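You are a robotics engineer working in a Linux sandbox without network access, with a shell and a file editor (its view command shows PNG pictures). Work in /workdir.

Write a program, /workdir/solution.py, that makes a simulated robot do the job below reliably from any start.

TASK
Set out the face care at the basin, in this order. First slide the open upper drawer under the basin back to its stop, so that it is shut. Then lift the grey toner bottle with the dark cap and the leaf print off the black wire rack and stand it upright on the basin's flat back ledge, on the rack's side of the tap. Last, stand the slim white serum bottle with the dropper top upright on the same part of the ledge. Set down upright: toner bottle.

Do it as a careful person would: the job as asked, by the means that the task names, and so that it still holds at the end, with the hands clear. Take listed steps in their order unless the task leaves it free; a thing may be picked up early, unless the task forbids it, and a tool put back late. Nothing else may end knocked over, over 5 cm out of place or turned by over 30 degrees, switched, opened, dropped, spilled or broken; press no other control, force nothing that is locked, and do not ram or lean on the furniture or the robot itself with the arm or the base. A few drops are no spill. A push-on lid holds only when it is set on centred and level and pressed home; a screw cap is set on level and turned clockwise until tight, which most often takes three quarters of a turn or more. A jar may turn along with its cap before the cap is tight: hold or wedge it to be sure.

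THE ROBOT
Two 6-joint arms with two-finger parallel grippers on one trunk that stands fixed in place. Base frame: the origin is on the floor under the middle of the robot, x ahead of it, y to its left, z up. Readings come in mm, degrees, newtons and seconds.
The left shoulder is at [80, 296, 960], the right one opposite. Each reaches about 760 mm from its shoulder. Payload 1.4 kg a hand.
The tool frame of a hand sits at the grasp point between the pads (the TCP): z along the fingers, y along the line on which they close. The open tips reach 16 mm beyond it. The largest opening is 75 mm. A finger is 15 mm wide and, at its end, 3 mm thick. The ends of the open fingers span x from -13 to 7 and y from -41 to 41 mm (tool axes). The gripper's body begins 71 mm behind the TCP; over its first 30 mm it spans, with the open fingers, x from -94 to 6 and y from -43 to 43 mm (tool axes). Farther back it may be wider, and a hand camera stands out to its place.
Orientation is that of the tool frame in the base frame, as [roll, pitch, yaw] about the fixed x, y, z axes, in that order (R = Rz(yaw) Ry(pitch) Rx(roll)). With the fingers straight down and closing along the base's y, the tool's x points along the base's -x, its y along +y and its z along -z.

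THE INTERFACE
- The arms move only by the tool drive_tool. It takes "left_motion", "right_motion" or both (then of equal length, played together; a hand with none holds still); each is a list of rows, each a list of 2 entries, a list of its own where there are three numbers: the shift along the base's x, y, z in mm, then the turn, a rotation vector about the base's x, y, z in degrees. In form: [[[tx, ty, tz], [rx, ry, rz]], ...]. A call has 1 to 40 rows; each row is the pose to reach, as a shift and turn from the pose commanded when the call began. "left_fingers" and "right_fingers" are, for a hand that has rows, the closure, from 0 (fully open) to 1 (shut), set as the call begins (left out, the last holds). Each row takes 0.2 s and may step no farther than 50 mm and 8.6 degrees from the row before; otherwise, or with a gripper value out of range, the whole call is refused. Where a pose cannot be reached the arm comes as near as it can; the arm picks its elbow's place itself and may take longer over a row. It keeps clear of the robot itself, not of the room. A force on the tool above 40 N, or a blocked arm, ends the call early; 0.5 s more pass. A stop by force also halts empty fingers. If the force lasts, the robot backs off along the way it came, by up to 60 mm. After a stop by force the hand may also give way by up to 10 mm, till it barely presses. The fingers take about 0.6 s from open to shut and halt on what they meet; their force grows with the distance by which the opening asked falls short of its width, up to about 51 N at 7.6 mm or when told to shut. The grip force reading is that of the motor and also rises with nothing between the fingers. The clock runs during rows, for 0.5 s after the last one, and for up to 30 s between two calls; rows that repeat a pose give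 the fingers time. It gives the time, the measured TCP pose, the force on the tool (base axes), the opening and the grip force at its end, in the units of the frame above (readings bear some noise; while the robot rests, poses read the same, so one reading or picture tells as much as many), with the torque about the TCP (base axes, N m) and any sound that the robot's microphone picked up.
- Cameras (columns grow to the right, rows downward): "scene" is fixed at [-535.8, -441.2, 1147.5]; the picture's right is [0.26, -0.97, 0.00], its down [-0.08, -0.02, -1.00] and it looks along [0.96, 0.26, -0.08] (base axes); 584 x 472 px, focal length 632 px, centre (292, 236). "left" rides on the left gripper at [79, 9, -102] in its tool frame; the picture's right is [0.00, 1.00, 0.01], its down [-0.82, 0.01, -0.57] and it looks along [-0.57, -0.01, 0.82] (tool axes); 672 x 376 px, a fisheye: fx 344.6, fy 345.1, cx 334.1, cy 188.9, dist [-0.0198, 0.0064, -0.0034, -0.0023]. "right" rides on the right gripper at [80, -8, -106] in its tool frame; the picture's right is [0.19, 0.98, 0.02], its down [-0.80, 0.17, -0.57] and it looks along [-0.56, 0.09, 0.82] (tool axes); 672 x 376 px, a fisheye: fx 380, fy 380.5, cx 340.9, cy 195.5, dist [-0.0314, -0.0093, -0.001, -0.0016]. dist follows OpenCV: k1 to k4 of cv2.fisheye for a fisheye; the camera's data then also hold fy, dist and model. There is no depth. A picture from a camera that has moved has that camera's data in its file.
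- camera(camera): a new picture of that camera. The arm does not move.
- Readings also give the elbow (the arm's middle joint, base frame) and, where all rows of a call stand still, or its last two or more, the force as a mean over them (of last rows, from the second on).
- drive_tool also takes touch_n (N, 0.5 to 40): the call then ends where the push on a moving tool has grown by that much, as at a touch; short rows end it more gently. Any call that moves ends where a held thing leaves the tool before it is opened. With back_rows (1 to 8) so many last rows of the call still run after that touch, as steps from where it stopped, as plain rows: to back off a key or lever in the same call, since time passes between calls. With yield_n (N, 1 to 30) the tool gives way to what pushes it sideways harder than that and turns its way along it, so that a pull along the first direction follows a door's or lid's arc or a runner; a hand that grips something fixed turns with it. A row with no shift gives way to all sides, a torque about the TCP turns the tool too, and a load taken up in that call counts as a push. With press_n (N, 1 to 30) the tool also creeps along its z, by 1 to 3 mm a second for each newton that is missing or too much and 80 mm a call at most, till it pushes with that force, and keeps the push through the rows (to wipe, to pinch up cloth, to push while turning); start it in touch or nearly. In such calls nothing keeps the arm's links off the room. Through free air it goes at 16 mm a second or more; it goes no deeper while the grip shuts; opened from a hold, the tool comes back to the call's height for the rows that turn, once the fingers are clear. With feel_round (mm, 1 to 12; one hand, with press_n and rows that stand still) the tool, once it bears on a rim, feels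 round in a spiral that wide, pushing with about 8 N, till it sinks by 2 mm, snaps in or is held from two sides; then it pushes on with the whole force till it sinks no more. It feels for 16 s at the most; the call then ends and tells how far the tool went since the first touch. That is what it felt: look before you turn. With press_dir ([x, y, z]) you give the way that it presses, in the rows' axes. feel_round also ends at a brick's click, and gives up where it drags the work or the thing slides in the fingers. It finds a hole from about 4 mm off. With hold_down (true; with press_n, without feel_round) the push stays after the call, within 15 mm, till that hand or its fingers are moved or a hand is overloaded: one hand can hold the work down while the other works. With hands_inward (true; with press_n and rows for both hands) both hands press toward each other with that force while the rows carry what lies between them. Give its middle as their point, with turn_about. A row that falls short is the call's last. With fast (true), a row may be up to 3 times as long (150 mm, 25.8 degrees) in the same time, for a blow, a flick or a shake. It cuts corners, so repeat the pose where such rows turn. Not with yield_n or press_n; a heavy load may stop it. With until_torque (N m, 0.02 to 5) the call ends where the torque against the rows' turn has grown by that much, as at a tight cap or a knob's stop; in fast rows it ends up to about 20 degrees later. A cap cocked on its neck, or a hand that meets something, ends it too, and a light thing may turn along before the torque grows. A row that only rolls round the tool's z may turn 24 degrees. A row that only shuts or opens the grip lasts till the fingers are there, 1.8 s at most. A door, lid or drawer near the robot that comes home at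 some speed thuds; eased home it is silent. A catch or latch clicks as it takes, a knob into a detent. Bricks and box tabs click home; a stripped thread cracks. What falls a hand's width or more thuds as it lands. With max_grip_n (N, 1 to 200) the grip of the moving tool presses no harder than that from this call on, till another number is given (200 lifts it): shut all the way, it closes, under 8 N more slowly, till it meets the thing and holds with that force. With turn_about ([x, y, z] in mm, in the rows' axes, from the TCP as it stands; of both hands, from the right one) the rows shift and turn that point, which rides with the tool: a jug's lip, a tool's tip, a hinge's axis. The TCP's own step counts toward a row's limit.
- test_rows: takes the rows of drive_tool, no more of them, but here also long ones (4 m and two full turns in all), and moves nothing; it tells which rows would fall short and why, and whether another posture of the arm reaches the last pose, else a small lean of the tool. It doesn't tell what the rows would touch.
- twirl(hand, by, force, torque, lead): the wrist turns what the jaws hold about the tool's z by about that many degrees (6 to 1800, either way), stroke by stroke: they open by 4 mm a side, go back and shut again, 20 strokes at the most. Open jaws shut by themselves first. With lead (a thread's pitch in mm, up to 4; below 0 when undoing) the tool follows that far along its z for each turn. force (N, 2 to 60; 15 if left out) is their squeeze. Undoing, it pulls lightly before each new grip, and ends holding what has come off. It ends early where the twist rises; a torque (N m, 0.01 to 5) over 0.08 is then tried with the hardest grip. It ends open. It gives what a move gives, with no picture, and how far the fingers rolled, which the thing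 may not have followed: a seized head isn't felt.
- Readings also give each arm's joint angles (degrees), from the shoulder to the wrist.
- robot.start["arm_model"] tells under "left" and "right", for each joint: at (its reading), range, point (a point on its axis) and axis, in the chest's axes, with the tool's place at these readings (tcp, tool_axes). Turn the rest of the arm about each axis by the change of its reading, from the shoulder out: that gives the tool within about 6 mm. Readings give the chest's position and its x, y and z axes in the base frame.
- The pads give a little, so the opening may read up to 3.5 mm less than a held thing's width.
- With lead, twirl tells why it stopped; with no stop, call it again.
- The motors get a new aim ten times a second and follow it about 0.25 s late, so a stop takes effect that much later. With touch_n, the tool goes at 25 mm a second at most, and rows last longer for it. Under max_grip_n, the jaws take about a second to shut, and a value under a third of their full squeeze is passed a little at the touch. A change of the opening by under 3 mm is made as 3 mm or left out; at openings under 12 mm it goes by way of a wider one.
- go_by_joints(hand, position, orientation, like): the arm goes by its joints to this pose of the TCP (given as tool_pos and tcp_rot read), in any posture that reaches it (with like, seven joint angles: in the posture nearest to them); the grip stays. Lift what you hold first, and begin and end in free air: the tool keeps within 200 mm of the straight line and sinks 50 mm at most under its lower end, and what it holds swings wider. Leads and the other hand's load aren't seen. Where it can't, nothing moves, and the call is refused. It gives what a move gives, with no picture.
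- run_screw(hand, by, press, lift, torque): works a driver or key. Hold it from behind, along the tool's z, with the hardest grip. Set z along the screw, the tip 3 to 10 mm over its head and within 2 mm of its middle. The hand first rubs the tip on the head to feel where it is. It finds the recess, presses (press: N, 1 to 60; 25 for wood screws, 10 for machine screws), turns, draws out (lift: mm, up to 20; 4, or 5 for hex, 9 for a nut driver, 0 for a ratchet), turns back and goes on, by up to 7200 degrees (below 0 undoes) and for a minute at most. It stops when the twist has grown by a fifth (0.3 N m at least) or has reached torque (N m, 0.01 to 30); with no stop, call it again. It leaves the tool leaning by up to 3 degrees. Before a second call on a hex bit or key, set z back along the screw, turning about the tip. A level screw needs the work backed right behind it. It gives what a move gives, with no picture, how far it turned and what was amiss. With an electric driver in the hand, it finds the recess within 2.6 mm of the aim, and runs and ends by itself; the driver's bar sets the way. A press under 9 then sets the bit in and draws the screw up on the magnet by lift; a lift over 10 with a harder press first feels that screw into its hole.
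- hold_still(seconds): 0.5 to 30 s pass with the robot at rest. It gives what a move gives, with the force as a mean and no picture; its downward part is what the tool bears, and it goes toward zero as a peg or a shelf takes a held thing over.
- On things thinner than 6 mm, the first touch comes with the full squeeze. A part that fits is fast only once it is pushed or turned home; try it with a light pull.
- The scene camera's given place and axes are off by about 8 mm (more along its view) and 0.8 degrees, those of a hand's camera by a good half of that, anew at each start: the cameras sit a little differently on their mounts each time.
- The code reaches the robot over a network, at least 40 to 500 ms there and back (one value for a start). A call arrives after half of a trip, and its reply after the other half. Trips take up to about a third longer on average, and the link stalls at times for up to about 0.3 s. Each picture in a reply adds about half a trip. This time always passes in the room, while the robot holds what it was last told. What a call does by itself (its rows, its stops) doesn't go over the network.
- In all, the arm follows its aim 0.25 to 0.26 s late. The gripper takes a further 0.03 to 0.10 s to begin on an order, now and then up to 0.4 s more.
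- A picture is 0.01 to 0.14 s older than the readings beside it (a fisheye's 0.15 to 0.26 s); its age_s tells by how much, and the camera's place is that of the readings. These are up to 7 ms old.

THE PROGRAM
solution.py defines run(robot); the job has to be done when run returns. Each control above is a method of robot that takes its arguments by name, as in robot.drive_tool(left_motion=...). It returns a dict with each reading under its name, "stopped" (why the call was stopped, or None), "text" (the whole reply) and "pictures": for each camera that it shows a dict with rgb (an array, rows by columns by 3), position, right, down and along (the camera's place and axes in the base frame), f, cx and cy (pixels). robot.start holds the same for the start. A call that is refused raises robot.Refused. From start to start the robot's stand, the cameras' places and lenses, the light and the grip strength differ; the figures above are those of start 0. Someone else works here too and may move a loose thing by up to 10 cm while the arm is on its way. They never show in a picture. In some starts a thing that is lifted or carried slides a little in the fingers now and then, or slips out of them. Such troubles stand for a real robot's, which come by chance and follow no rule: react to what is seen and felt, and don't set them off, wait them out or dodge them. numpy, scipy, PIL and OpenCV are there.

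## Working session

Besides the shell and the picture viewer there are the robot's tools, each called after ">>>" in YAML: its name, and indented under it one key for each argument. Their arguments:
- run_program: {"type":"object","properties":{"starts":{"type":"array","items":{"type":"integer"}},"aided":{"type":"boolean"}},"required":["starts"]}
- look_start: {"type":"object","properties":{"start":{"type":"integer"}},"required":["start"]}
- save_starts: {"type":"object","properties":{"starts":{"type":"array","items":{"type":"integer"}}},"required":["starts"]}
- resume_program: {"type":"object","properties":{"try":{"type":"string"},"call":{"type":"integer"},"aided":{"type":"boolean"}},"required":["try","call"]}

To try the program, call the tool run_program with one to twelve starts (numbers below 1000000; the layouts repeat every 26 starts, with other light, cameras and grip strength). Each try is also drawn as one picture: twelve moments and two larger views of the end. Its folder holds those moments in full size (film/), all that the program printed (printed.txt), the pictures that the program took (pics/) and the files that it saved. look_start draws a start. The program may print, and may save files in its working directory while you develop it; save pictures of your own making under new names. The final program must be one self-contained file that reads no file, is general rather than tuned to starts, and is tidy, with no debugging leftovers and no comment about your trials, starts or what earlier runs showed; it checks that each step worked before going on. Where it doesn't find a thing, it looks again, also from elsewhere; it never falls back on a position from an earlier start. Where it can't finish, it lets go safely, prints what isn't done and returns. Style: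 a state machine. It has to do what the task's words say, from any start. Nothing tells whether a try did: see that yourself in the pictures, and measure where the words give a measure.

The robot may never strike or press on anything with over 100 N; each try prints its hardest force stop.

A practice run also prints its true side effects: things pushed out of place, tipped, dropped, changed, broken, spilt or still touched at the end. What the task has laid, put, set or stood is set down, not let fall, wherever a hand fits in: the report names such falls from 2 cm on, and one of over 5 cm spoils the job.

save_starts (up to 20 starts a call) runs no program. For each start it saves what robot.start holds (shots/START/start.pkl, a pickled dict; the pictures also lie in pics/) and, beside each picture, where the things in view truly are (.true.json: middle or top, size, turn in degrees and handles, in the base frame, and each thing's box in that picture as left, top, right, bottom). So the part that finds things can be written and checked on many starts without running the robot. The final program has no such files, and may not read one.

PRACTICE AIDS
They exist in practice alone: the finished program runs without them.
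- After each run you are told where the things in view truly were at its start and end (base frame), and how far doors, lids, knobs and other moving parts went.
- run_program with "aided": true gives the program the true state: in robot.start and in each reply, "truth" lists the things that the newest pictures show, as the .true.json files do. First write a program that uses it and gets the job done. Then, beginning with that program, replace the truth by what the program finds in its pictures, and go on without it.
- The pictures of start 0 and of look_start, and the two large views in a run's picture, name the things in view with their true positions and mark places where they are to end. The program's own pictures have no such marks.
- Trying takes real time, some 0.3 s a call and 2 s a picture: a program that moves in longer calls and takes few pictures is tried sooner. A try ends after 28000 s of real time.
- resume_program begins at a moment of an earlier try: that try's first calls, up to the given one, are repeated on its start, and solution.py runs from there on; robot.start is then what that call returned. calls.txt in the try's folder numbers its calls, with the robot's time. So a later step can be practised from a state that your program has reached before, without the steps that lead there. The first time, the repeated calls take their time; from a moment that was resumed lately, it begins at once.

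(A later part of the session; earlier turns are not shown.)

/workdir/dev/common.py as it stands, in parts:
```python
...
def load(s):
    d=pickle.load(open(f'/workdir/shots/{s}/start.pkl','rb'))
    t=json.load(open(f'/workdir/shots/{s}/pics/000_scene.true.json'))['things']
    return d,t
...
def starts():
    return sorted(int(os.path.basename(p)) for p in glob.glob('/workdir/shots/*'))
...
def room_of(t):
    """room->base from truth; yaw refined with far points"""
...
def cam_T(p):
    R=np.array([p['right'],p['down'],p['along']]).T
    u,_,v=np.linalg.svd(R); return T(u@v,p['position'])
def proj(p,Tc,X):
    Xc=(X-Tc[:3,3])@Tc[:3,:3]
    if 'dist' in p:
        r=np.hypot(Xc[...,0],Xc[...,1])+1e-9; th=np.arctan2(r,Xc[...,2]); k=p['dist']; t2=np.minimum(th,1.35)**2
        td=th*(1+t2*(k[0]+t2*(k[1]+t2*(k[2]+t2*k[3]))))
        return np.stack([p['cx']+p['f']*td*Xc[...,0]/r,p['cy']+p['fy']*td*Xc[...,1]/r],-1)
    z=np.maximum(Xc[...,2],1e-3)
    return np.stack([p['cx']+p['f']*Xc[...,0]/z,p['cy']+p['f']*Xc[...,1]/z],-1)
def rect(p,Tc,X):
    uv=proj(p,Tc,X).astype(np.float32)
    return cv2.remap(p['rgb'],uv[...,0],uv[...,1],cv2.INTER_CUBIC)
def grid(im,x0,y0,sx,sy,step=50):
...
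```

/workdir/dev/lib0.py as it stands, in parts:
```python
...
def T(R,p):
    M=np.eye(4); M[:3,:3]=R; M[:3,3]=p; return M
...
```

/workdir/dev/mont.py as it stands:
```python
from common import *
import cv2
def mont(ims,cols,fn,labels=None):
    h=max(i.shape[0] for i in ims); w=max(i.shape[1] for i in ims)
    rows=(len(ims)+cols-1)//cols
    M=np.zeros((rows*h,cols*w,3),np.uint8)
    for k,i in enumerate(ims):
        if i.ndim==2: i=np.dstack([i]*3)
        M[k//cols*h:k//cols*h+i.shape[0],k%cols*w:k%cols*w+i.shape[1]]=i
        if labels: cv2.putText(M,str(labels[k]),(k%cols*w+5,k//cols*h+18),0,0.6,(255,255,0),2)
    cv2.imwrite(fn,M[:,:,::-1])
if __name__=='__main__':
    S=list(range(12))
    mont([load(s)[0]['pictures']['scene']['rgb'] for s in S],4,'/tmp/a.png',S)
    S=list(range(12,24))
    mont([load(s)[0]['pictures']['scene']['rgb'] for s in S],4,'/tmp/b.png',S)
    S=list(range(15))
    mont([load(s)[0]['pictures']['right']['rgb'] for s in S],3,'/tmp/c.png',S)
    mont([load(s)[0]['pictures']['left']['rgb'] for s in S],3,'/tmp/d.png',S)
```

>>> run_program:
  starts: [0,10]
  aided: true

```text
start 0: the program ran to its end; ended at 57 s after 30 calls; force stops 0; side effects: none; picture: runs/004_start0/film.png
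truly, at the start (base frame, mm): upper vanity drawer middle [488.0, -54.0, 599.0], slid to 80.0 (shut 0.0, open 290.0); face toner bottle middle [536.0, -504.0, 1071.0], turned -159.0 degrees; basin ledge top [573.0, -417.0, 847.0], turned -139.0 degrees; face serum bottle middle [443.0, -533.0, 1073.0], turned -152.0 degrees; pothos vine middle [362.0, -546.0, 834.0], turned to 0.0 degrees (shut -25.0, open 25.0); travel shampoo bottle middle [525.0, -455.0, 1045.0], turned -129.0 degrees; basin plug middle [606.0, -192.0, 785.0], slid to -0.0 (shut 0.0, open 18.0); self tan tube middle [288.0, -398.0, 625.0], turned -164.0 degrees; hair oil bottle pump middle [221.0, -498.0, 707.0], slid to -0.0 (shut 0.0, open 14.0); micellar water bottle middle [493.0, -524.0, 1096.0], turned -159.0 degrees; basin mixer collar middle [706.0, -303.0, 959.0], turned to 90.0 degrees (shut 0.0, open 90.0); face toner bottle middle [226.0, -315.0, 621.0], turned -169.0 degrees; pothos vine middle [364.0, -546.0, 1102.0], turned to 0.0 degrees (shut -25.0, open 25.0); basin tap lever middle [708.0, -300.0, 986.0], turned to -0.0 degrees (shut 0.0, open 25.0); hair mask jar middle [190.0, -377.0, 604.0], turned -169.0 degrees; mascara middle [262.0, -467.0, 600.0], turned -139.0 degrees
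truly, at the end (base frame, mm): upper vanity drawer middle [488.0, -54.0, 599.0], slid to 80.0 (shut 0.0, open 290.0); face toner bottle middle [536.0, -504.0, 1071.0], turned -159.0 degrees; basin ledge top [573.0, -417.0, 847.0], turned -139.0 degrees; face serum bottle middle [443.0, -533.0, 1073.0], turned -152.0 degrees; door handle middle [419.0, 340.0, 1017.0], turned to -0.0 degrees (shut 0.0, open 40.0); travel shampoo bottle middle [525.0, -455.0, 1045.0], turned -129.0 degrees; basin plug middle [606.0, -192.0, 785.0], slid to -0.0 (shut 0.0, open 18.0); basin tap lever middle [708.0, -300.0, 986.0], turned to -0.0 degrees (shut 0.0, open 25.0); basin mixer collar middle [706.0, -303.0, 959.0], turned to 90.0 degrees (shut 0.0, open 90.0); micellar water bottle middle [493.0, -524.0, 1096.0], turned -159.0 degrees; pothos vine middle [364.0, -546.0, 1102.0], turned to 0.0 degrees (shut -25.0, open 25.0); pothos vine middle [362.0, -546.0, 834.0], turned to 0.0 degrees (shut -25.0, open 25.0); oak door middle [268.0, 580.0, 995.0], turned to 9.0 degrees (shut 0.0, open 100.0)
truly, parts that move: upper vanity drawer slides from 0 (shut) to 290 (open) mm: 80 at the start, 80 to 80 on the way, 80 at the end; pothos vine turns from -25 (shut) to 25 (open) degrees: 0 at the start, 0 to 0 on the way, 0 at the end; basin plug slides from 0 (shut) to 18 (open) mm: -0 at the start, -0 to -0 on the way, -0 at the end; hair oil bottle pump slides from 0 (shut) to 14 (open) mm: -0 at the start, -0 to -0 on the way, -0 at the end; basin mixer collar turns from 0 (shut) to 90 (open) degrees: 90 at the start, 90 to 90 on the way, 90 at the end; pothos vine turns from -25 (shut) to 25 (open) degrees: 0 at the start, 0 to 0 on the way, 0 at the end; basin tap lever turns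 from 0 (shut) to 25 (open) degrees: -0 at the start, -0 to -0 on the way, -0 at the end; oak door turns from 0 (shut) to 100 (open) degrees: 9 at the start, 9 to 9 on the way, 9 at the end
5, -0.14] F [-2.6, -0.6, -3.0] [0.02, 0.05, 0.08] gap 75.1 0.0 None []
t 12.6 err [-3.5  0.6 -3.6] [0.1 0.9 0. ] q [  4.4 -20.3 113.8  24.  130.2  18. ] dq [0.12, -0.29, 0.36, 0.89, 0.15, 0.19] F [-4.2, 0.5, -3.5] [0.02, 0.04, -0.04] gap 75.1 0.0 None []
t 14.5 err [-1.4  1.9  2.4] [ 0.2 -0.1  0.2] q [ -0.8 -14.1 113.4  10.9 131.   13.8] dq [0.17, -0.38, -0.32, 0.79, -0.18, 0.24] F [-2.1, -1.0, -0.5] [0.0, 0.03, 0.08] gap 75.1 0.1 None []
t 16.2 err [-0.2  2.1  3.1] [ 0.1 -0.4  0.4] q [ -3.4  -9.  114.3  -2.  132.3   9.4] dq [0.23, -0.4, -0.19, 0.27, -0.2, 0.1] F [2.8, -0.1, 3.7] [0.06, 0.11, 0.08] gap 75.1 0.0 None []
t 19.9 err [1.4 0.3 0.7] [ 0.1 -0.3 -0.4] q [-22.6 -23.8 126.4  -2.8  91.6   0.5] dq [0.39, 0.21, -0.03, -0.38, 0.67, 0.34] F [2.7, -0.4, 1.0] [0.01, -0.04, -0.1] gap 75.1 0.1 None []
t 28.6 err [-1.1 -0.6  0.1] [ 0.4 -0.2  0.5] q [  6.4   9.8  82.5  48.7 151.1  48.6] dq [-0.27, -0.83, 0.93, -0.96, -0.71, -0.77] F [-2.0, -0.6, -1.6] [0.1, 0.04, 0.03] gap 75.1 0.2 None []
t 30.6 err [-1.2 -1.  -0.4] [0.5 0.  0.3] q [ 11.6  16.   74.6  57.9 161.8  57.3] dq [-0.27, -0.69, 0.88, -0.87, -0.66, -0.68] F [-4.4, -4.7, -2.6] [0.06, 0.03, 0.05] gap 75.1 0.0 None []
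t 39.3 err [ 1.   0.8 -0.3] [ 0.   0.3 -0.4] q [-10.8 -27.8 129.6   7.2 118.6  10. ] dq [0.57, 0.47, -0.43, 0.28, 0.92, 0.27] F [2.7, 0.9, 1.1] [0.02, 0.04, -0.06] gap 75.1 0.0 None []
t 40.3 err [ 0.7 -0.2  0. ] [ 0.3  0.5 -0.3] q [-12.5 -30.  132.    5.3 115.7   7.7] dq [0.04, 0.52, -0.84, 0.97, 0.26, 0.38] F [2.5, -0.2, 1.8] [0.01, 0.06, -0.05] gap 75.1 0.1 None []
t 45.0 err [-0.6  0.1 -1.4] [ 0.2 -0.2  0.2] q [ 12.5  -9.8 114.3  28.1 132.4  32.1] dq [-0.07, -0.33, 0.65, -0.57, -0.27, -0.06] F [-3.4, -2.3, -1.7] [0.03, 0.02, 0.09] gap 75.1 0.1 None []
t 46.9 err [0.5 0.  4.4] [ 0.2 -0.3  0.1] q [ 12.8   2.4 117.8  12.4 132.6  32.4] dq [-0.03, -0.38, -0.47, 0.43, -0.27, -0.0] F [-0.4, 0.0, 2.6] [-0.02, 0.1, 0.07] gap 75.1 0.1 None []
t 49.8 err [-3.   0.9  0.6] [ 0.2  0.5 -0.1] q [  4.7  14.9 115.9 -13.4 130.5  18.3] dq [0.15, -0.47, 0.09, 1.14, 0.21, 0.33] F [-3.2, -0.2, 0.1] [-0.01, 0.09, 0.01] gap 75.1 0.0 None []
t 53.9 err [-0.  -1.6 -6.5] [-0.4  0.6 -0.4] q [  8.3  -0.6 108.7  33.9 101.5  13.5] dq [-0.01, 0.6, 0.66, -0.56, 0.51, 0.12] F [-0.7, -0.6, -2.6] [-0.01, -0.11, -0.05] gap 75.1 0.1 None []
t 56.4 err [ 0.9 -1.7 -5.4] [-0.3  0.4 -0.8] q [ 18.7  -3.8 107.7  46.6  89.4  -1.5] dq [-0.06, 0.53, 0.49, -0.54, 0.55, 0.5] F [0.6, -0.3, -2.6] [0.0, -0.09, -0.06] gap 75.1 0.2 None []

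start 10: the program ran to its end; ended at 40 s after 26 calls; force stops 0; side effects: none; picture: runs/004_start10/film.png
truly, at the start (base frame, mm): upper vanity drawer middle [559.0, 111.0, 602.0], slid to 80.0 (shut 0.0, open 290.0); face toner bottle middle [655.0, -331.0, 1075.0], turned -153.0 degrees; basin ledge top [682.0, -242.0, 850.0], turned -133.0 degrees; face serum bottle middle [571.0, -374.0, 1075.0], turned -146.0 degrees; pothos vine middle [485.0, -392.0, 838.0], turned to 0.0 degrees (shut -25.0, open 25.0); hair oil bottle pump middle [340.0, -359.0, 711.0], slid to -0.0 (shut 0.0, open 14.0); face cleanser bottle pump middle [273.0, -314.0, 703.0], slid to -0.0 (shut 0.0, open 14.0); door handle middle [449.0, 495.0, 1021.0], turned to -0.0 degrees (shut 0.0, open 40.0); pothos vine middle [487.0, -392.0, 1106.0], turned to 0.0 degrees (shut -25.0, open 25.0); self tan tube middle [397.0, -252.0, 630.0], turned -158.0 degrees; mascara middle [378.0, -324.0, 607.0], turned -133.0 degrees; travel shampoo bottle middle [635.0, -285.0, 1049.0], turned 179.0 degrees; hair oil pump bottle middle [341.0, -364.0, 617.0], turned -173.0 degrees; hair mask jar middle [297.0, -242.0, 612.0], turned -163.0 degrees; micellar water bottle middle [610.0, -345.0, 1098.0], turned -122.0 degrees; face cleanser pump bottle middle [274.0, -318.0, 613.0], turned -163.0 degrees
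truly, at the end (base frame, mm): upper vanity drawer middle [559.0, 111.0, 602.0], slid to 80.0 (shut 0.0, open 290.0); face toner bottle middle [655.0, -331.0, 1075.0], turned -153.0 degrees; basin ledge top [682.0, -242.0, 850.0], turned -133.0 degrees; face serum bottle middle [571.0, -374.0, 1075.0], turned -146.0 degrees; door handle middle [449.0, 495.0, 1021.0], turned to -0.0 degrees (shut 0.0, open 40.0); travel shampoo bottle middle [635.0, -285.0, 1049.0], turned 179.0 degrees; basin plug middle [691.0, -14.0, 789.0], slid to -0.0 (shut 0.0, open 18.0); basin tap lever middle [803.0, -111.0, 990.0], turned to -0.0 degrees (shut 0.0, open 25.0); basin mixer collar middle [802.0, -114.0, 962.0], turned to 90.0 degrees (shut 0.0, open 90.0); micellar water bottle middle [610.0, -345.0, 1098.0], turned -122.0 degrees; pothos vine middle [487.0, -392.0, 1106.0], turned to 0.0 degrees (shut -25.0, open 25.0); pothos vine middle [485.0, -392.0, 838.0], turned to 0.0 degrees (shut -25.0, open 25.0); hand cream tube middle [576.0, -126.0, 605.0], turned -134.0 degrees; face toner bottle middle [326.0, -177.0, 622.0], turned -163.0 degrees; roll-on middle [614.0, -86.0, 594.0], turned -157.0 degrees; self tan tube middle [397.0, -252.0, 630.0], turned -158.0 degrees
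truly, parts that move: upper vanity drawer slides from 0 (shut) to 290 (open) mm: 80 at the start, 80 to 80 on the way, 80 at the end; pothos vine turns from -25 (shut) to 25 (open) degrees: 0 at the start, 0 to 0 on the way, 0 at the end; hair oil bottle pump slides from 0 (shut) to 14 (open) mm: -0 at the start, -0 to -0 on the way, -0 at the end; face cleanser bottle pump slides from 0 (shut) to 14 (open) mm: -0 at the start, -0 to -0 on the way, -0 at the end; door handle turns from 0 (shut) to 40 (open) degrees: -0 at the start, -0 to -0 on the way, -0 at the end; pothos vine turns from -25 (shut) to 25 (open) degrees: 0 at the start, 0 to 0 on the way, 0 at the end; basin tap lever turns from 0 (shut) to 25 (open) degrees: -0 at the start, -0 to -0 on the way, -0 at the end; pothos vine turns from -25 (shut) to 25 (open) degrees: -0 at the start, -0 to -0 on the way, -0 at the end
ht_joint angles: [0.2, 24.6, 0.0, 81.7, 74.4, 90.3, -0.2]
right_elbow: [190.1, -300.0, 1199.9]
right joints allow a turn about the tool's z of: [120.0, -120.0]
chest position: [-0.1, 0.1, 960.1]
chest axes: [[1.0, 0.0, 0.0], [0.0, 1.0, 0.0], [0.0, 0.0, 1.0]]
t 7.6 err [ 0.9  0.5 -1.7] [-0.3  0.7  0.4] q [ 36.   -0.7 101.9  36.2 127.8  33.1] dq [-0.19, 0.61, -0.54, 0.38, -0.48, -0.45] F [2.5, 2.4, 1.5] [-0.02, 0.08, 0.04] gap 75.1 0.0 None []
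t 10.4 err [-2.4  0.2 -1. ] [0.  0.1 0.4] q [ 33.1   8.6  83.8  41.3 142.2  37.1] dq [0.1, -0.67, 0.94, -0.41, -0.2, -0.17] F [-1.2, -0.9, -0.6] [0.01, 0.02, 0.04] gap 75.1 0.1 None []
t 12.1 err [-3.5  0.9 -0.9] [0.4 0.5 0.3] q [ 26.   10.2  82.8  32.8 143.1  30. ] dq [0.18, -0.46, 0.28, 0.91, -0.37, 0.57] F [-4.4, -2.9, -3.2] [-0.01, 0.04, 0.02] gap 75.1 0.2 None []
t 14.1 err [-2.6  0.4 -1.6] [0.3 0.7 0.3] q [ 21.1  14.7  82.   21.8 145.5  23.9] dq [0.04, -0.22, -0.09, 1.32, -0.41, 0.58] F [-4.4, -0.4, -3.1] [0.03, 0.04, -0.01] gap 75.1 0.0 None []
t 16.1 err [-1.8  2.6  3.4] [0.4 0.1 0.4] q [ 18.6  18.   82.4   9.  147.6  16.8] dq [0.32, -0.41, -0.49, 1.28, -0.2, 0.54] F [-2.5, -1.6, -1.5] [0.0, 0.03, 0.06] gap 75.1 0.1 None []
t 20.4 err [ 2.2  0.9 -4. ] [ 0.2  0.7 -0.2] q [  9.1  -2.1 108.9  -4.7 116.8   5.4] dq [0.17, 0.87, -0.58, 0.62, 0.36, 0.37] F [3.4, 1.1, 2.3] [0.01, 0.04, -0.07] gap 75.1 0.1 None []
unreachable
t 23.4 err [ 2.9 -0.1 -0.3] [-0.1 -0.1  0.2] q [ 17.4  -3.3 111.6   4.2 138.   17.1] dq [-0.13, 0.51, -0.32, -0.52, -0.17, -0.32] F [5.5, 1.0, 2.6] [-0.01, 0.05, 0.09] gap 75.1 0.0 None []
t 28.7 err [-0.5 -1.2  1.1] [ 0.3 -0.2 -0. ] q [ 29.7  23.6  73.8  43.9 140.2  44.1] dq [-0.13, -0.43, 0.47, -0.35, -0.16, -0.09] F [-4.8, -4.6, -3.4] [0.03, 0.0, 0.05] gap 75.1 0.0 None []
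t 30.5 err [-2.   0.2  7.5] [ 0.3 -0.8 -0.2] q [ 29.1  33.7  73.5  33.2 140.2  43.6] dq [0.16, -0.91, 0.1, 0.43, 0.39, 0.49] F [-2.8, -1.4, 1.0] [-0.03, 0.03, -0.03] gap 75.1 0.1 None []
t 33.2 err [-1.5  1.8  4.4] [ 0.4 -0.4  0.1] q [ 22.1  42.2  71.6   8.2 140.2  26.2] dq [0.19, -0.63, 0.2, 0.12, -0.02, 0.28] F [3.0, 2.9, 1.4] [-0.01, 0.1, 0.0] gap 75.1 0.1 None []
t 37.0 err [ 2.2 -0.7 -5.4] [ 0.   0.1 -0.3] q [ 26.   31.1  67.1  45.7 108.3  23.3] dq [-0.2, 0.55, 0.27, -0.68, 0.05, 0.16] F [9.1, 4.4, 2.9] [-0.06, 0.05, -0.06] gap 75.1 0.0 None []
t 39.6 err [ 1.9 -1.9 -6.6] [-0.3  0.5 -0.5] q [33.4 30.  65.6 55.1 93.4  6.1] dq [-0.33, 0.53, 0.51, -0.52, 0.06, 0.3] F [5.3, 3.5, 1.1] [-0.02, 0.01, -0.02] gap 75.1 0.1 None []
```

```bash
cd /workdir; ls runs/004_start0 runs/004_start0/pics | head -30; head -c 2500 runs/004_start0/printed.txt; cd dev; python3 - <<'E'
from common import *
from mont import mont
W,log=pickle.load(open(glob.glob('../runs/004_start0/**/log.pkl',recursive=True)[0],'rb'))
ims=[l['pictures']['right']['rgb'][::-1,::-1] for l in log[1:] if 'right' in l['pictures']]
mont(ims[:12],3,'/tmp/a.png',list(range(12)))
E
```

```text
runs/004_start0:
calls.txt
film
film.png
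log.pkl
pics
printed.txt
solution.py

runs/004_start0/pics:
000_left.json
000_left.png
000_right.json
000_right.png
000_scene.json
000_scene.png
004_right.json
004_right.png
006_right.json
006_right.png
008_right.json
008_right.png
011_right.json
011_right.png
013_right.json
013_right.png
016_right.json
016_right.png
020_right.json
020_right.png
<class 'list'>
[[-0.  -0.   0.   0.3]
 [-0.  -0.   0.   0.1]
 [-0.   0.  -0.   0.2]
 [ 0.   0.   0.   0. ]] [-0.  26.8 93.4 60.6 89.6 -0.2] [ 0.  26.7 93.4 60.5 89.6 -0.3]
t 1.2 err [-1.6  0.2 -6.1] [-0.   1.   0.1] q [ 0.  24.9 81.5 75.3 89.6 -0.3] dq [0.03, 0.59, 0.69, -0.29, -0.0, -0.07] F [-0.8, 0.5, -3.0] [-0.01, -0.06, 0.02] gap 75.1 0.1 None []
time: 1.2
left_tool_pos: [298.2, 243.7, 771.8]
left_tcp_rot: [179.6, -0.1, 179.5]
left_force: [-0.6, 0.0, -0.9]
left_moment: [-0.03, -0.02, 0.05]
left_finger_gap: 75.1
left_finger_force: 0.1
left_joint angles: [11.5, 23.1, 0.0, 129.8, 27.2, 90.4, 11.1]
left_elbow: [180.9, 274.9, 1202.9]
right_tool_pos: [392.3, -299.0, 948.8]
right_tcp_rot: [179.6, -1.7, -179.7]
right_force: [-0.8, 0.5, -3.0]
right_moment: [-0.01, -0.06, 0.02]
right_finger_gap: 75.1
right_finger_force: 0.1
right_joint angles: [0.0, 24.9, 0.0, 81.5, 75.3, 89.6, -0.3]
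right_elbow: [191.1, -300.0, 1199.0]
right joints allow a turn about the tool's z of: [120.0, -120.0]
chest position: [-0.1, 0.0, 960.0]
chest axes: [[1.0, 0.0, 0.0], [0.0, 1.0, 0.0], [0.0, 0.0, 1.0]]
t 8.2 err [ 0.4 -0.1  0.2] [-0.1  0.4  0.2] q [ 16.8 -35.3 127.   39.3 118.4  22.3] dq [-0.17, 0.28, -0.42, 0.3, -0.31, -0.25] F [2.8, 1.7, 3.7] [-0.12, 0.1, 0.02] gap 75.1 0.2 None []
t 10.5 err [-2.1  1.6 -4.3] [-0.1  0.9  0.7] q [ 14.8 -24.2 114.9  35.2 132.3  25.4] dq [0.23, -0.25, 0.6, 0.42, -0.45, -0.14] F [-2.6, -0.6, -3.0] [0.02, 0.05, 0.08] gap 75.1 0.0 None []
t 12.6 err [-3.5  0.6 -3.6] [0.1 0.9 0. ] q [  4.4 -20.3 113.8  24.  130.2  18. ] dq [0.12, -0.29, 0.36, 0.89, 0.15, 0.19] F [-4.2, 0.5, -3.5] [0.02, 0.04, -0.04] gap 75.1 0.0 None []
t 14.5 err [-1.4  1.9  2.4] [ 0.2 -0.1  0.2] q [ -0.8 -14.1 113.4  10.9 131.   13.8] dq [0.17, -0.38, -0.32, 0.79, -0.18, 0.24] F [-2.1, -1.0, -0.5] [0.0, 0.03, 0.08] gap 75.1 0.1 None []
t 16.2 err [-0.2  2.1  3.1] [ 0.1 -0.4  0.4] q [ -3.4  -9.  114.3  -2.  132.3   9.4] dq [0.23, -0.4, -0.19, 0.27, -0.2, 0.1] F [2.8, -0.1, 3.7] [0.06, 0.11, 0.08] gap 75.1 0.0 None []
t 19.9 err [1.4 0.3 0.7] [ 0.1 -0.3 -0.4] q [-22.6 -23.8 126.4  -2.8  91.6   0.5] dq [0.39, 0.21, -0.03, -0.38, 0.67, 0.34] F [2.7, -0.4, 1.0] [0.01, -0.04, -0.1] gap 75.1 0.1 None []
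t 28.6 err [-1.1 -0.6  0.1] [ 0.4 -0.2  0.5] q [  6.4   9.8  82.5  48.7 151.1  48.6] dq [-0.27, -0.83, 0.93, -0.96, -0.71, -0.77] F [-2.0, -0.6, -1.6] [0.1, 0.04, 0.03] gap 75.1 0.2 None []
t 30.6 err [-1.2 -1.  -0.4] [0.5 0.  0.3] q [ 11.6  16.   74.6  57.9 161.8  57.3] dq [-0.27, -0.69, 0.88
```

View /tmp/a.png

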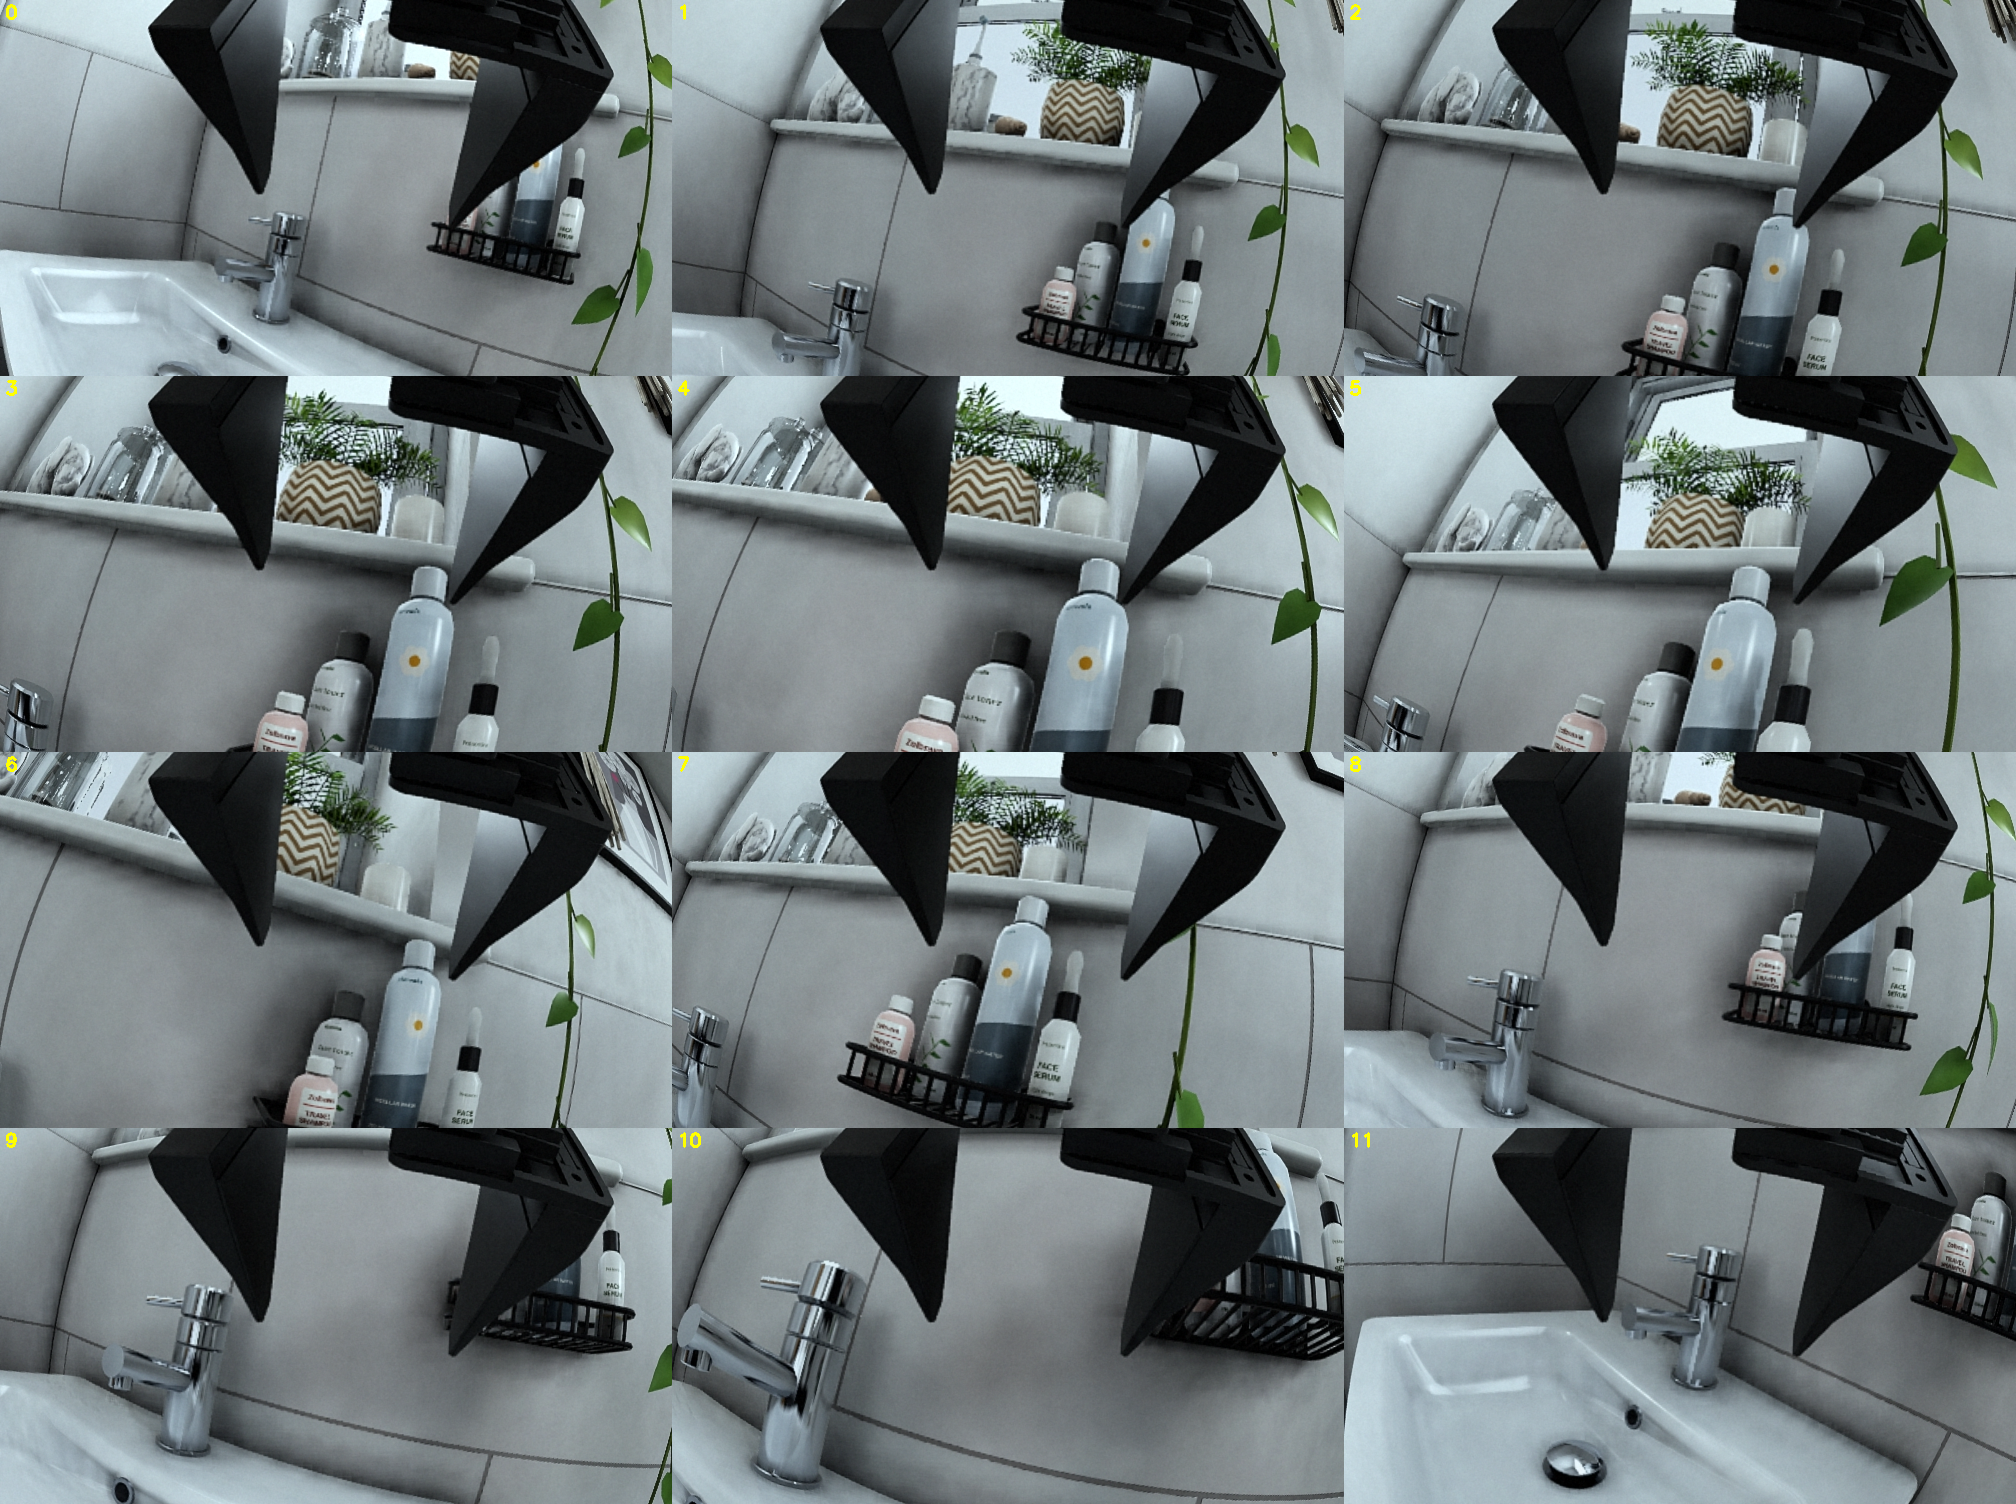

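```bash
cd /workdir/dev; cat > ba.py <<'E'
from common import *
from mont import mont
from scipy.ndimage import gaussian_filter1d, map_coordinates
from scipy.optimize import least_squares
inv=np.linalg.inv
P0=dict(yw=68,z1=55,z2=355,z0=-245,xa=-200,xb=400,xc=100,xd=-500,xl=-545,ya=-150,
 bx0=-447,bx1=103,by0=-375,by1=60,bz=-75,bz1=-3,bxb=100,byb=-372,
 rx0=36,rx1=194,ry0=-35,rzt=187,rzb=161,ry0b=-35,
 dx0=-432,dx1=90,dy0=-440,dy1=-422,dz=-87,hx0=-315,hx1=-28,hy0=-468,hy1=-424,hz=-85,hzb=-100,cx=90,cy=-345,sy=40,sz=340,szt=362)
if os.path.exists('P.json'): P0.update(json.load(open('P.json')))
def model(P):
    g=type('o',(),P); L=[]
    def a(n,k,p,q,w=0): L.append((n,k,np.array(p,float),np.array(q,float),w))
    a('h1','line',(g.xl+10,g.yw,g.z1),(600,g.yw,g.z1),2)
    a('h2','line',(230,g.yw,g.z2),(600,g.yw,g.z2),2)
    a('h0','line',(120,g.yw,g.z0),(420,g.yw,g.z0),2)
    a('va','line',(g.xa,g.yw,65),(g.xa,g.yw,325),2)
    a('vb','line',(g.xb,g.yw,65),(g.xb,g.yw,345),2)
    a('vc','line',(g.xc,g.yw,5),(g.xc,g.yw,50),2)
    a('vd','line',(g.xd,g.yw,0),(g.xd,g.yw,50),2)
    a('corner','line',(g.xl,g.yw,0),(g.xl,g.yw,330),2)
    a('l1','line',(g.xl,55,g.z1),(g.xl,-330,g.z1),2)
    a('l2','line',(g.xl,20,g.z2),(g.xl,-330,g.z2),2)
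    a('la','line',(g.xl,g.ya,65),(g.xl,g.ya,345),2)
    a('rtf','line',(g.rx0+12,g.ry0,g.rzt),(g.rx1-12,g.ry0,g.rzt),5)
    a('rbf','line',(g.rx0+12,g.ry0,g.rzb),(g.rx1-12,g.ry0,g.rzb),4)
    for x in (g.rx0,g.rx1):
        a('rts','line',(x,g.ry0+12,g.rzt),(x,50,g.rzt),5)
        a('rbs','line',(x,g.ry0+12,g.rzb),(x,50,g.rzb),4)
    a('bl','edge',(g.bx0,g.by0+25,g.bz1),(g.bx0,g.by1-25,g.bz1),(1,0,-1))
    a('bb','edge',(g.bx0+25,g.by1,g.bz1),(g.bx1-25,g.by1,g.bz1),(0,-1,-1))
    a('br','edge',(g.bxb,g.by0+25,g.bz),(g.bxb,g.by1-25,g.bz),(-.1,0,1))
    a('bf','edge',(g.bx0+25,g.byb,g.bz),(g.bx1-25,g.byb,g.bz),(0,.1,1))
    a('hb','edge',(g.hx0,g.hy1,g.hz),(g.hx1,g.hy1,g.hz),(0,-1,-1))
    a('hf','edge',(g.hx0,g.hy0,g.hzb),(g.hx1,g.hy0,g.hzb),(0,.1,1))
    a('hl','edge',(g.hx0,g.hy0,g.hz),(g.hx0,g.hy1,g.hz),(1,0,0))
    a('hr','edge',(g.hx1,g.hy0,g.hz),(g.hx1,g.hy1,g.hz),(-1,0,0))
    return L
def draw(p,Tc,L,k=1,gam=.7):
    im=cv2.resize(((p['rgb']/255.)**gam*255).astype(np.uint8),None,fx=k,fy=k,interpolation=cv2.INTER_CUBIC)
    for n,kind,a,b,w in L:
        X=np.linspace(a,b,int(np.linalg.norm(a-b)/8)+2)
        ok=((X-Tc[:3,3])@Tc[:3,2])>10
        for u,v in (proj(p,Tc,X)[ok]+.5)*k-.5:
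            if 0<=u<im.shape[1]-1 and 0<=v<im.shape[0]-1: im[int(v):int(v)+2,int(u):int(u)+2]=(255,0,0) if kind=='line' else (0,200,0)
    return im[::-1,::-1].copy() if 'dist' in p else im
def runpics(r,cam='right'):
    W,log=pickle.load(open(f'../runs/{r}/log.pkl','rb'))
    return [(l['pictures'][cam],inv(W)@cam_T(l['pictures'][cam]),l) for l in log if cam in l['pictures']]
if __name__=='__main__':
    L=model(P0); ims=[]
    for r in ['004_start0','004_start10']:
        v=runpics(r)
        for i in [1,2,-5,-2]: ims.append(draw(v[i][0],v[i][1],L))
    for s in [0,8,9,14]:
        d,t=load(s); p=d['pictures']['scene']; ims.append(draw(p,inv(room_of(t))@cam_T(p),L))
    mont(ims,3,'/tmp/a.png')
E
python3 ba.py
```

```text
(no output)
```

View /tmp/a.png

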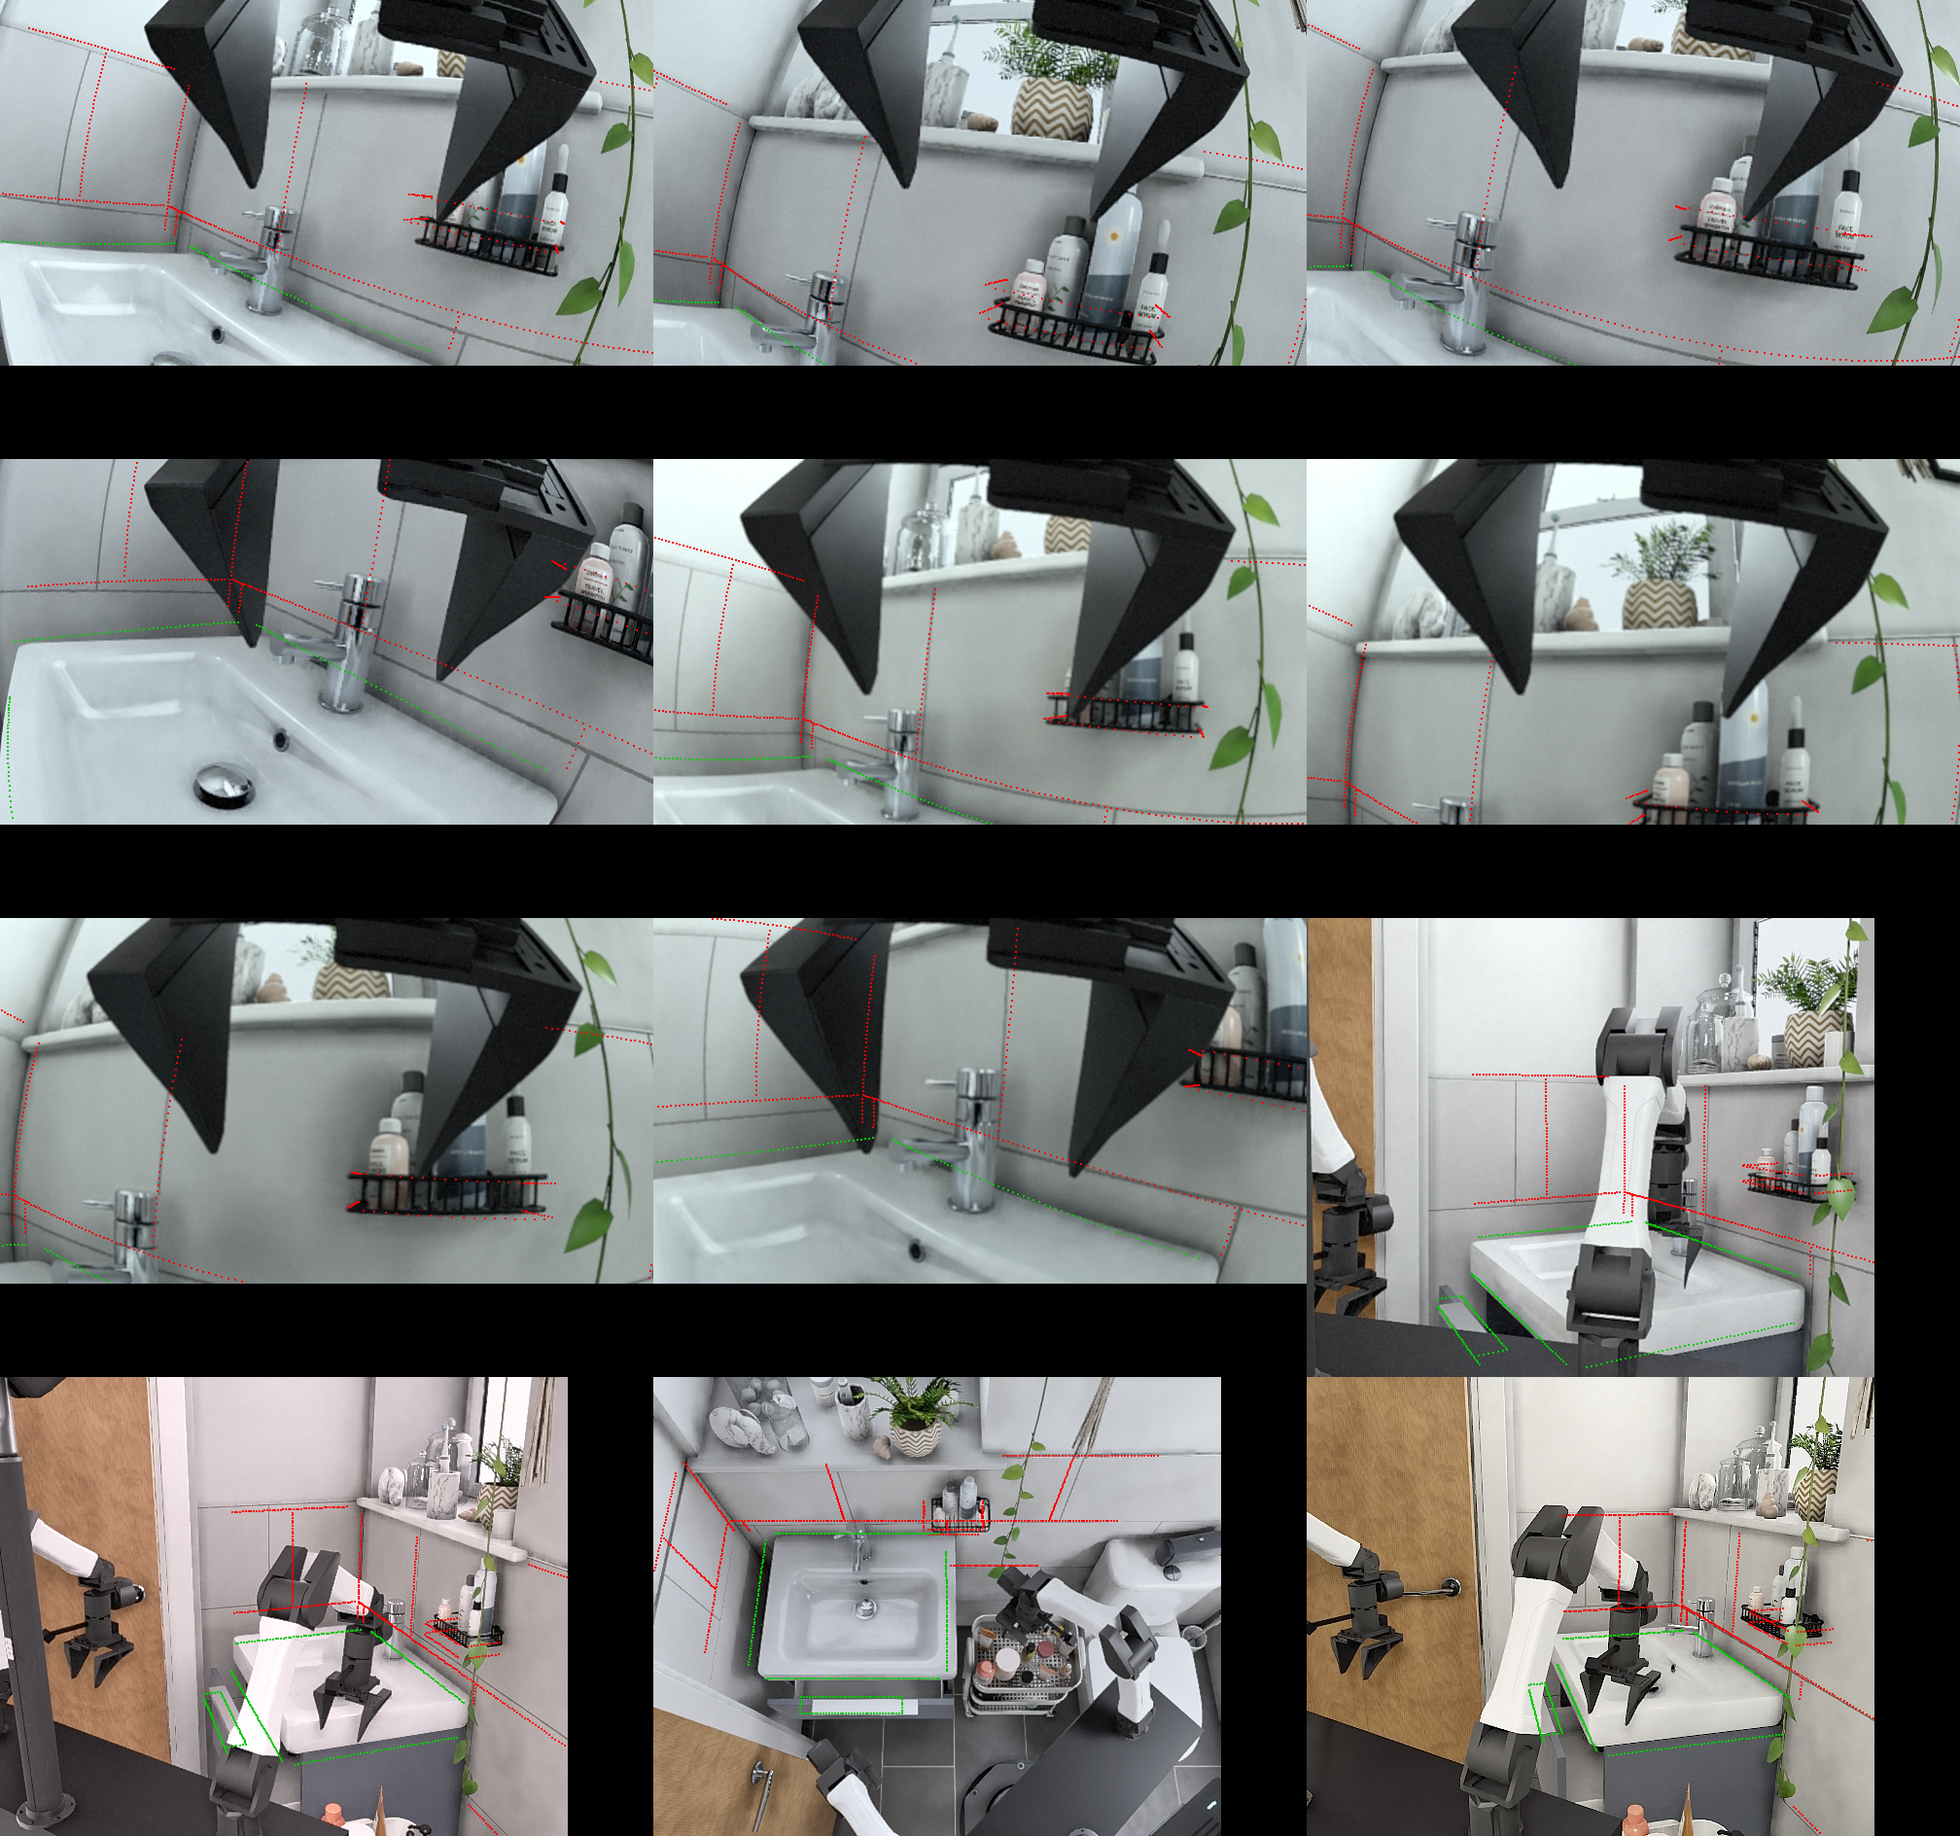

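```bash
cd /workdir/dev; python3 - <<'E'
from ba import *
v=runpics('004_start0')
def z(i,x,y,w,h,k=3):
    im=v[i][0]['rgb'][::-1,::-1][y:y+h,x:x+w]
    return cv2.resize(((im/255.)**0.6*255).astype(np.uint8),None,fx=k,fy=k,interpolation=cv2.INTER_CUBIC)
mont([z(8,150,130,330,246),z(11,342,0,330,246)],2,'/tmp/a.png')
E
```

```text
(no output)
```

View /tmp/a.png

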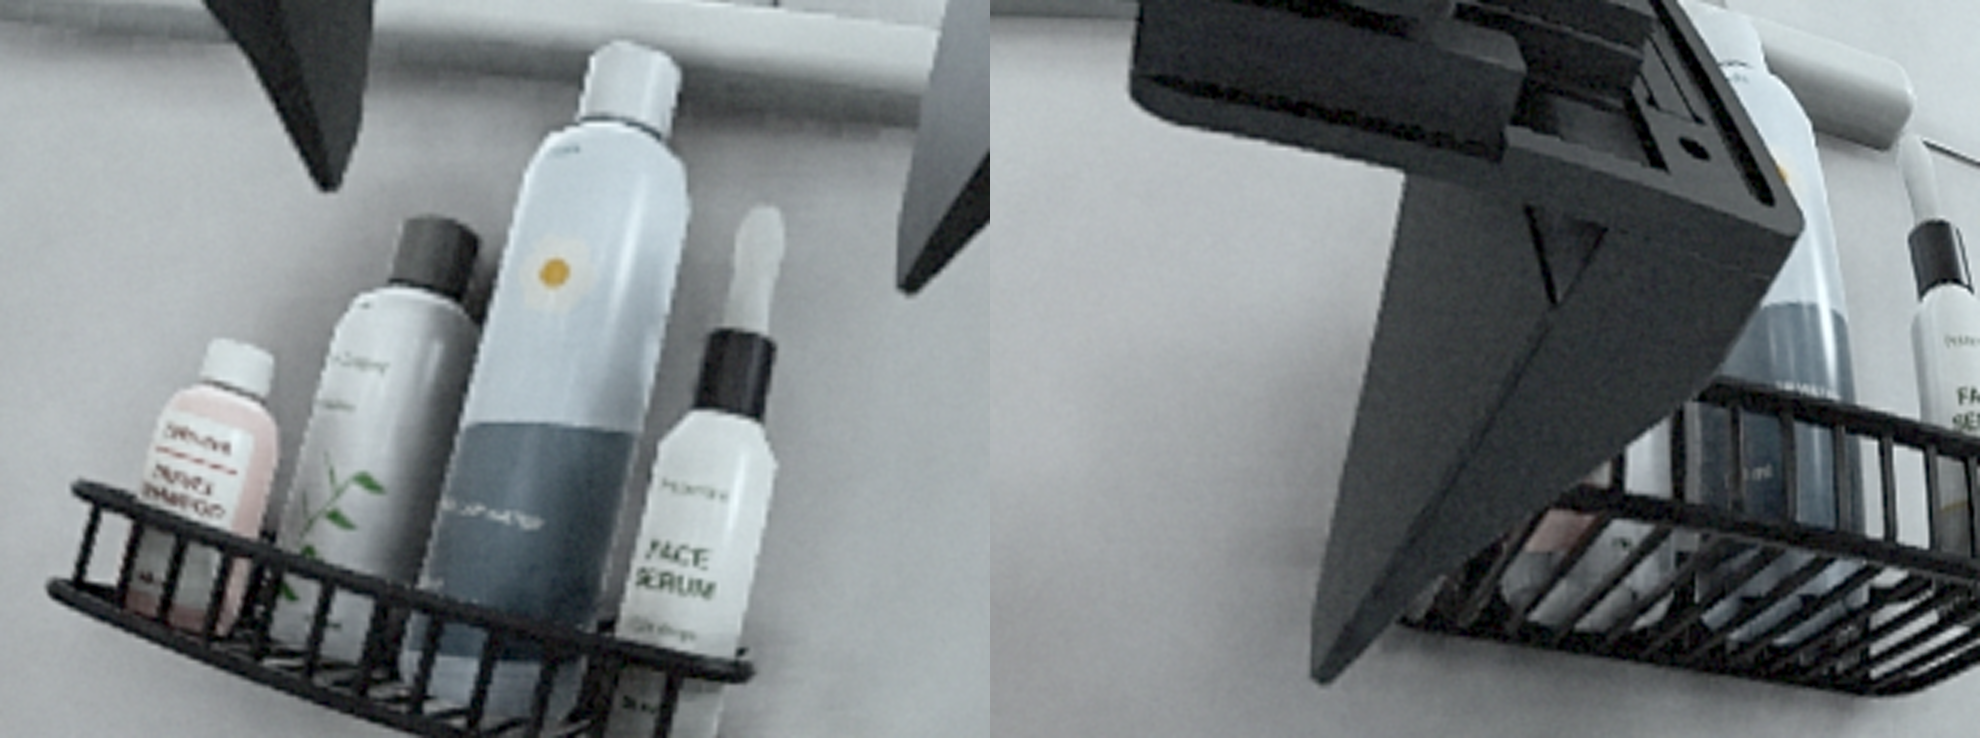

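```bash
cd /workdir/dev; cat > fing0.py <<'E'
from ba import *
A=[];B=[];C=[]
k=5
for s in starts():
  d,t=load(s)
  for h in ['right']:
    p=d['pictures'][h]
    Tt=T(Rot.from_euler('xyz',d[h+'_tcp_rot'],degrees=True).as_matrix(),d[h+'_tool_pos'])
    M=inv(Tt)@cam_T(p)
    ys,zs=np.meshgrid(np.arange(-80,80,1/k),np.arange(30,-100,-1/k))
    A.append(rect(p,M,np.dstack([0*ys+6,ys,zs])))
    xs,zs=np.meshgrid(np.arange(-130,30,1/k),np.arange(30,-100,-1/k))
    B.append(rect(p,M,np.dstack([xs,0*xs+37.5,zs])))
g=lambda a:((np.median(a,0)/255)**.6*255).astype(np.uint8)
mont([grid(g(A),-80,30,k,-k,10),grid(g(B),-130,30,k,-k,10)],2,'/tmp/a.png')
E
python3 fing0.py
```

```text
(no output)
```

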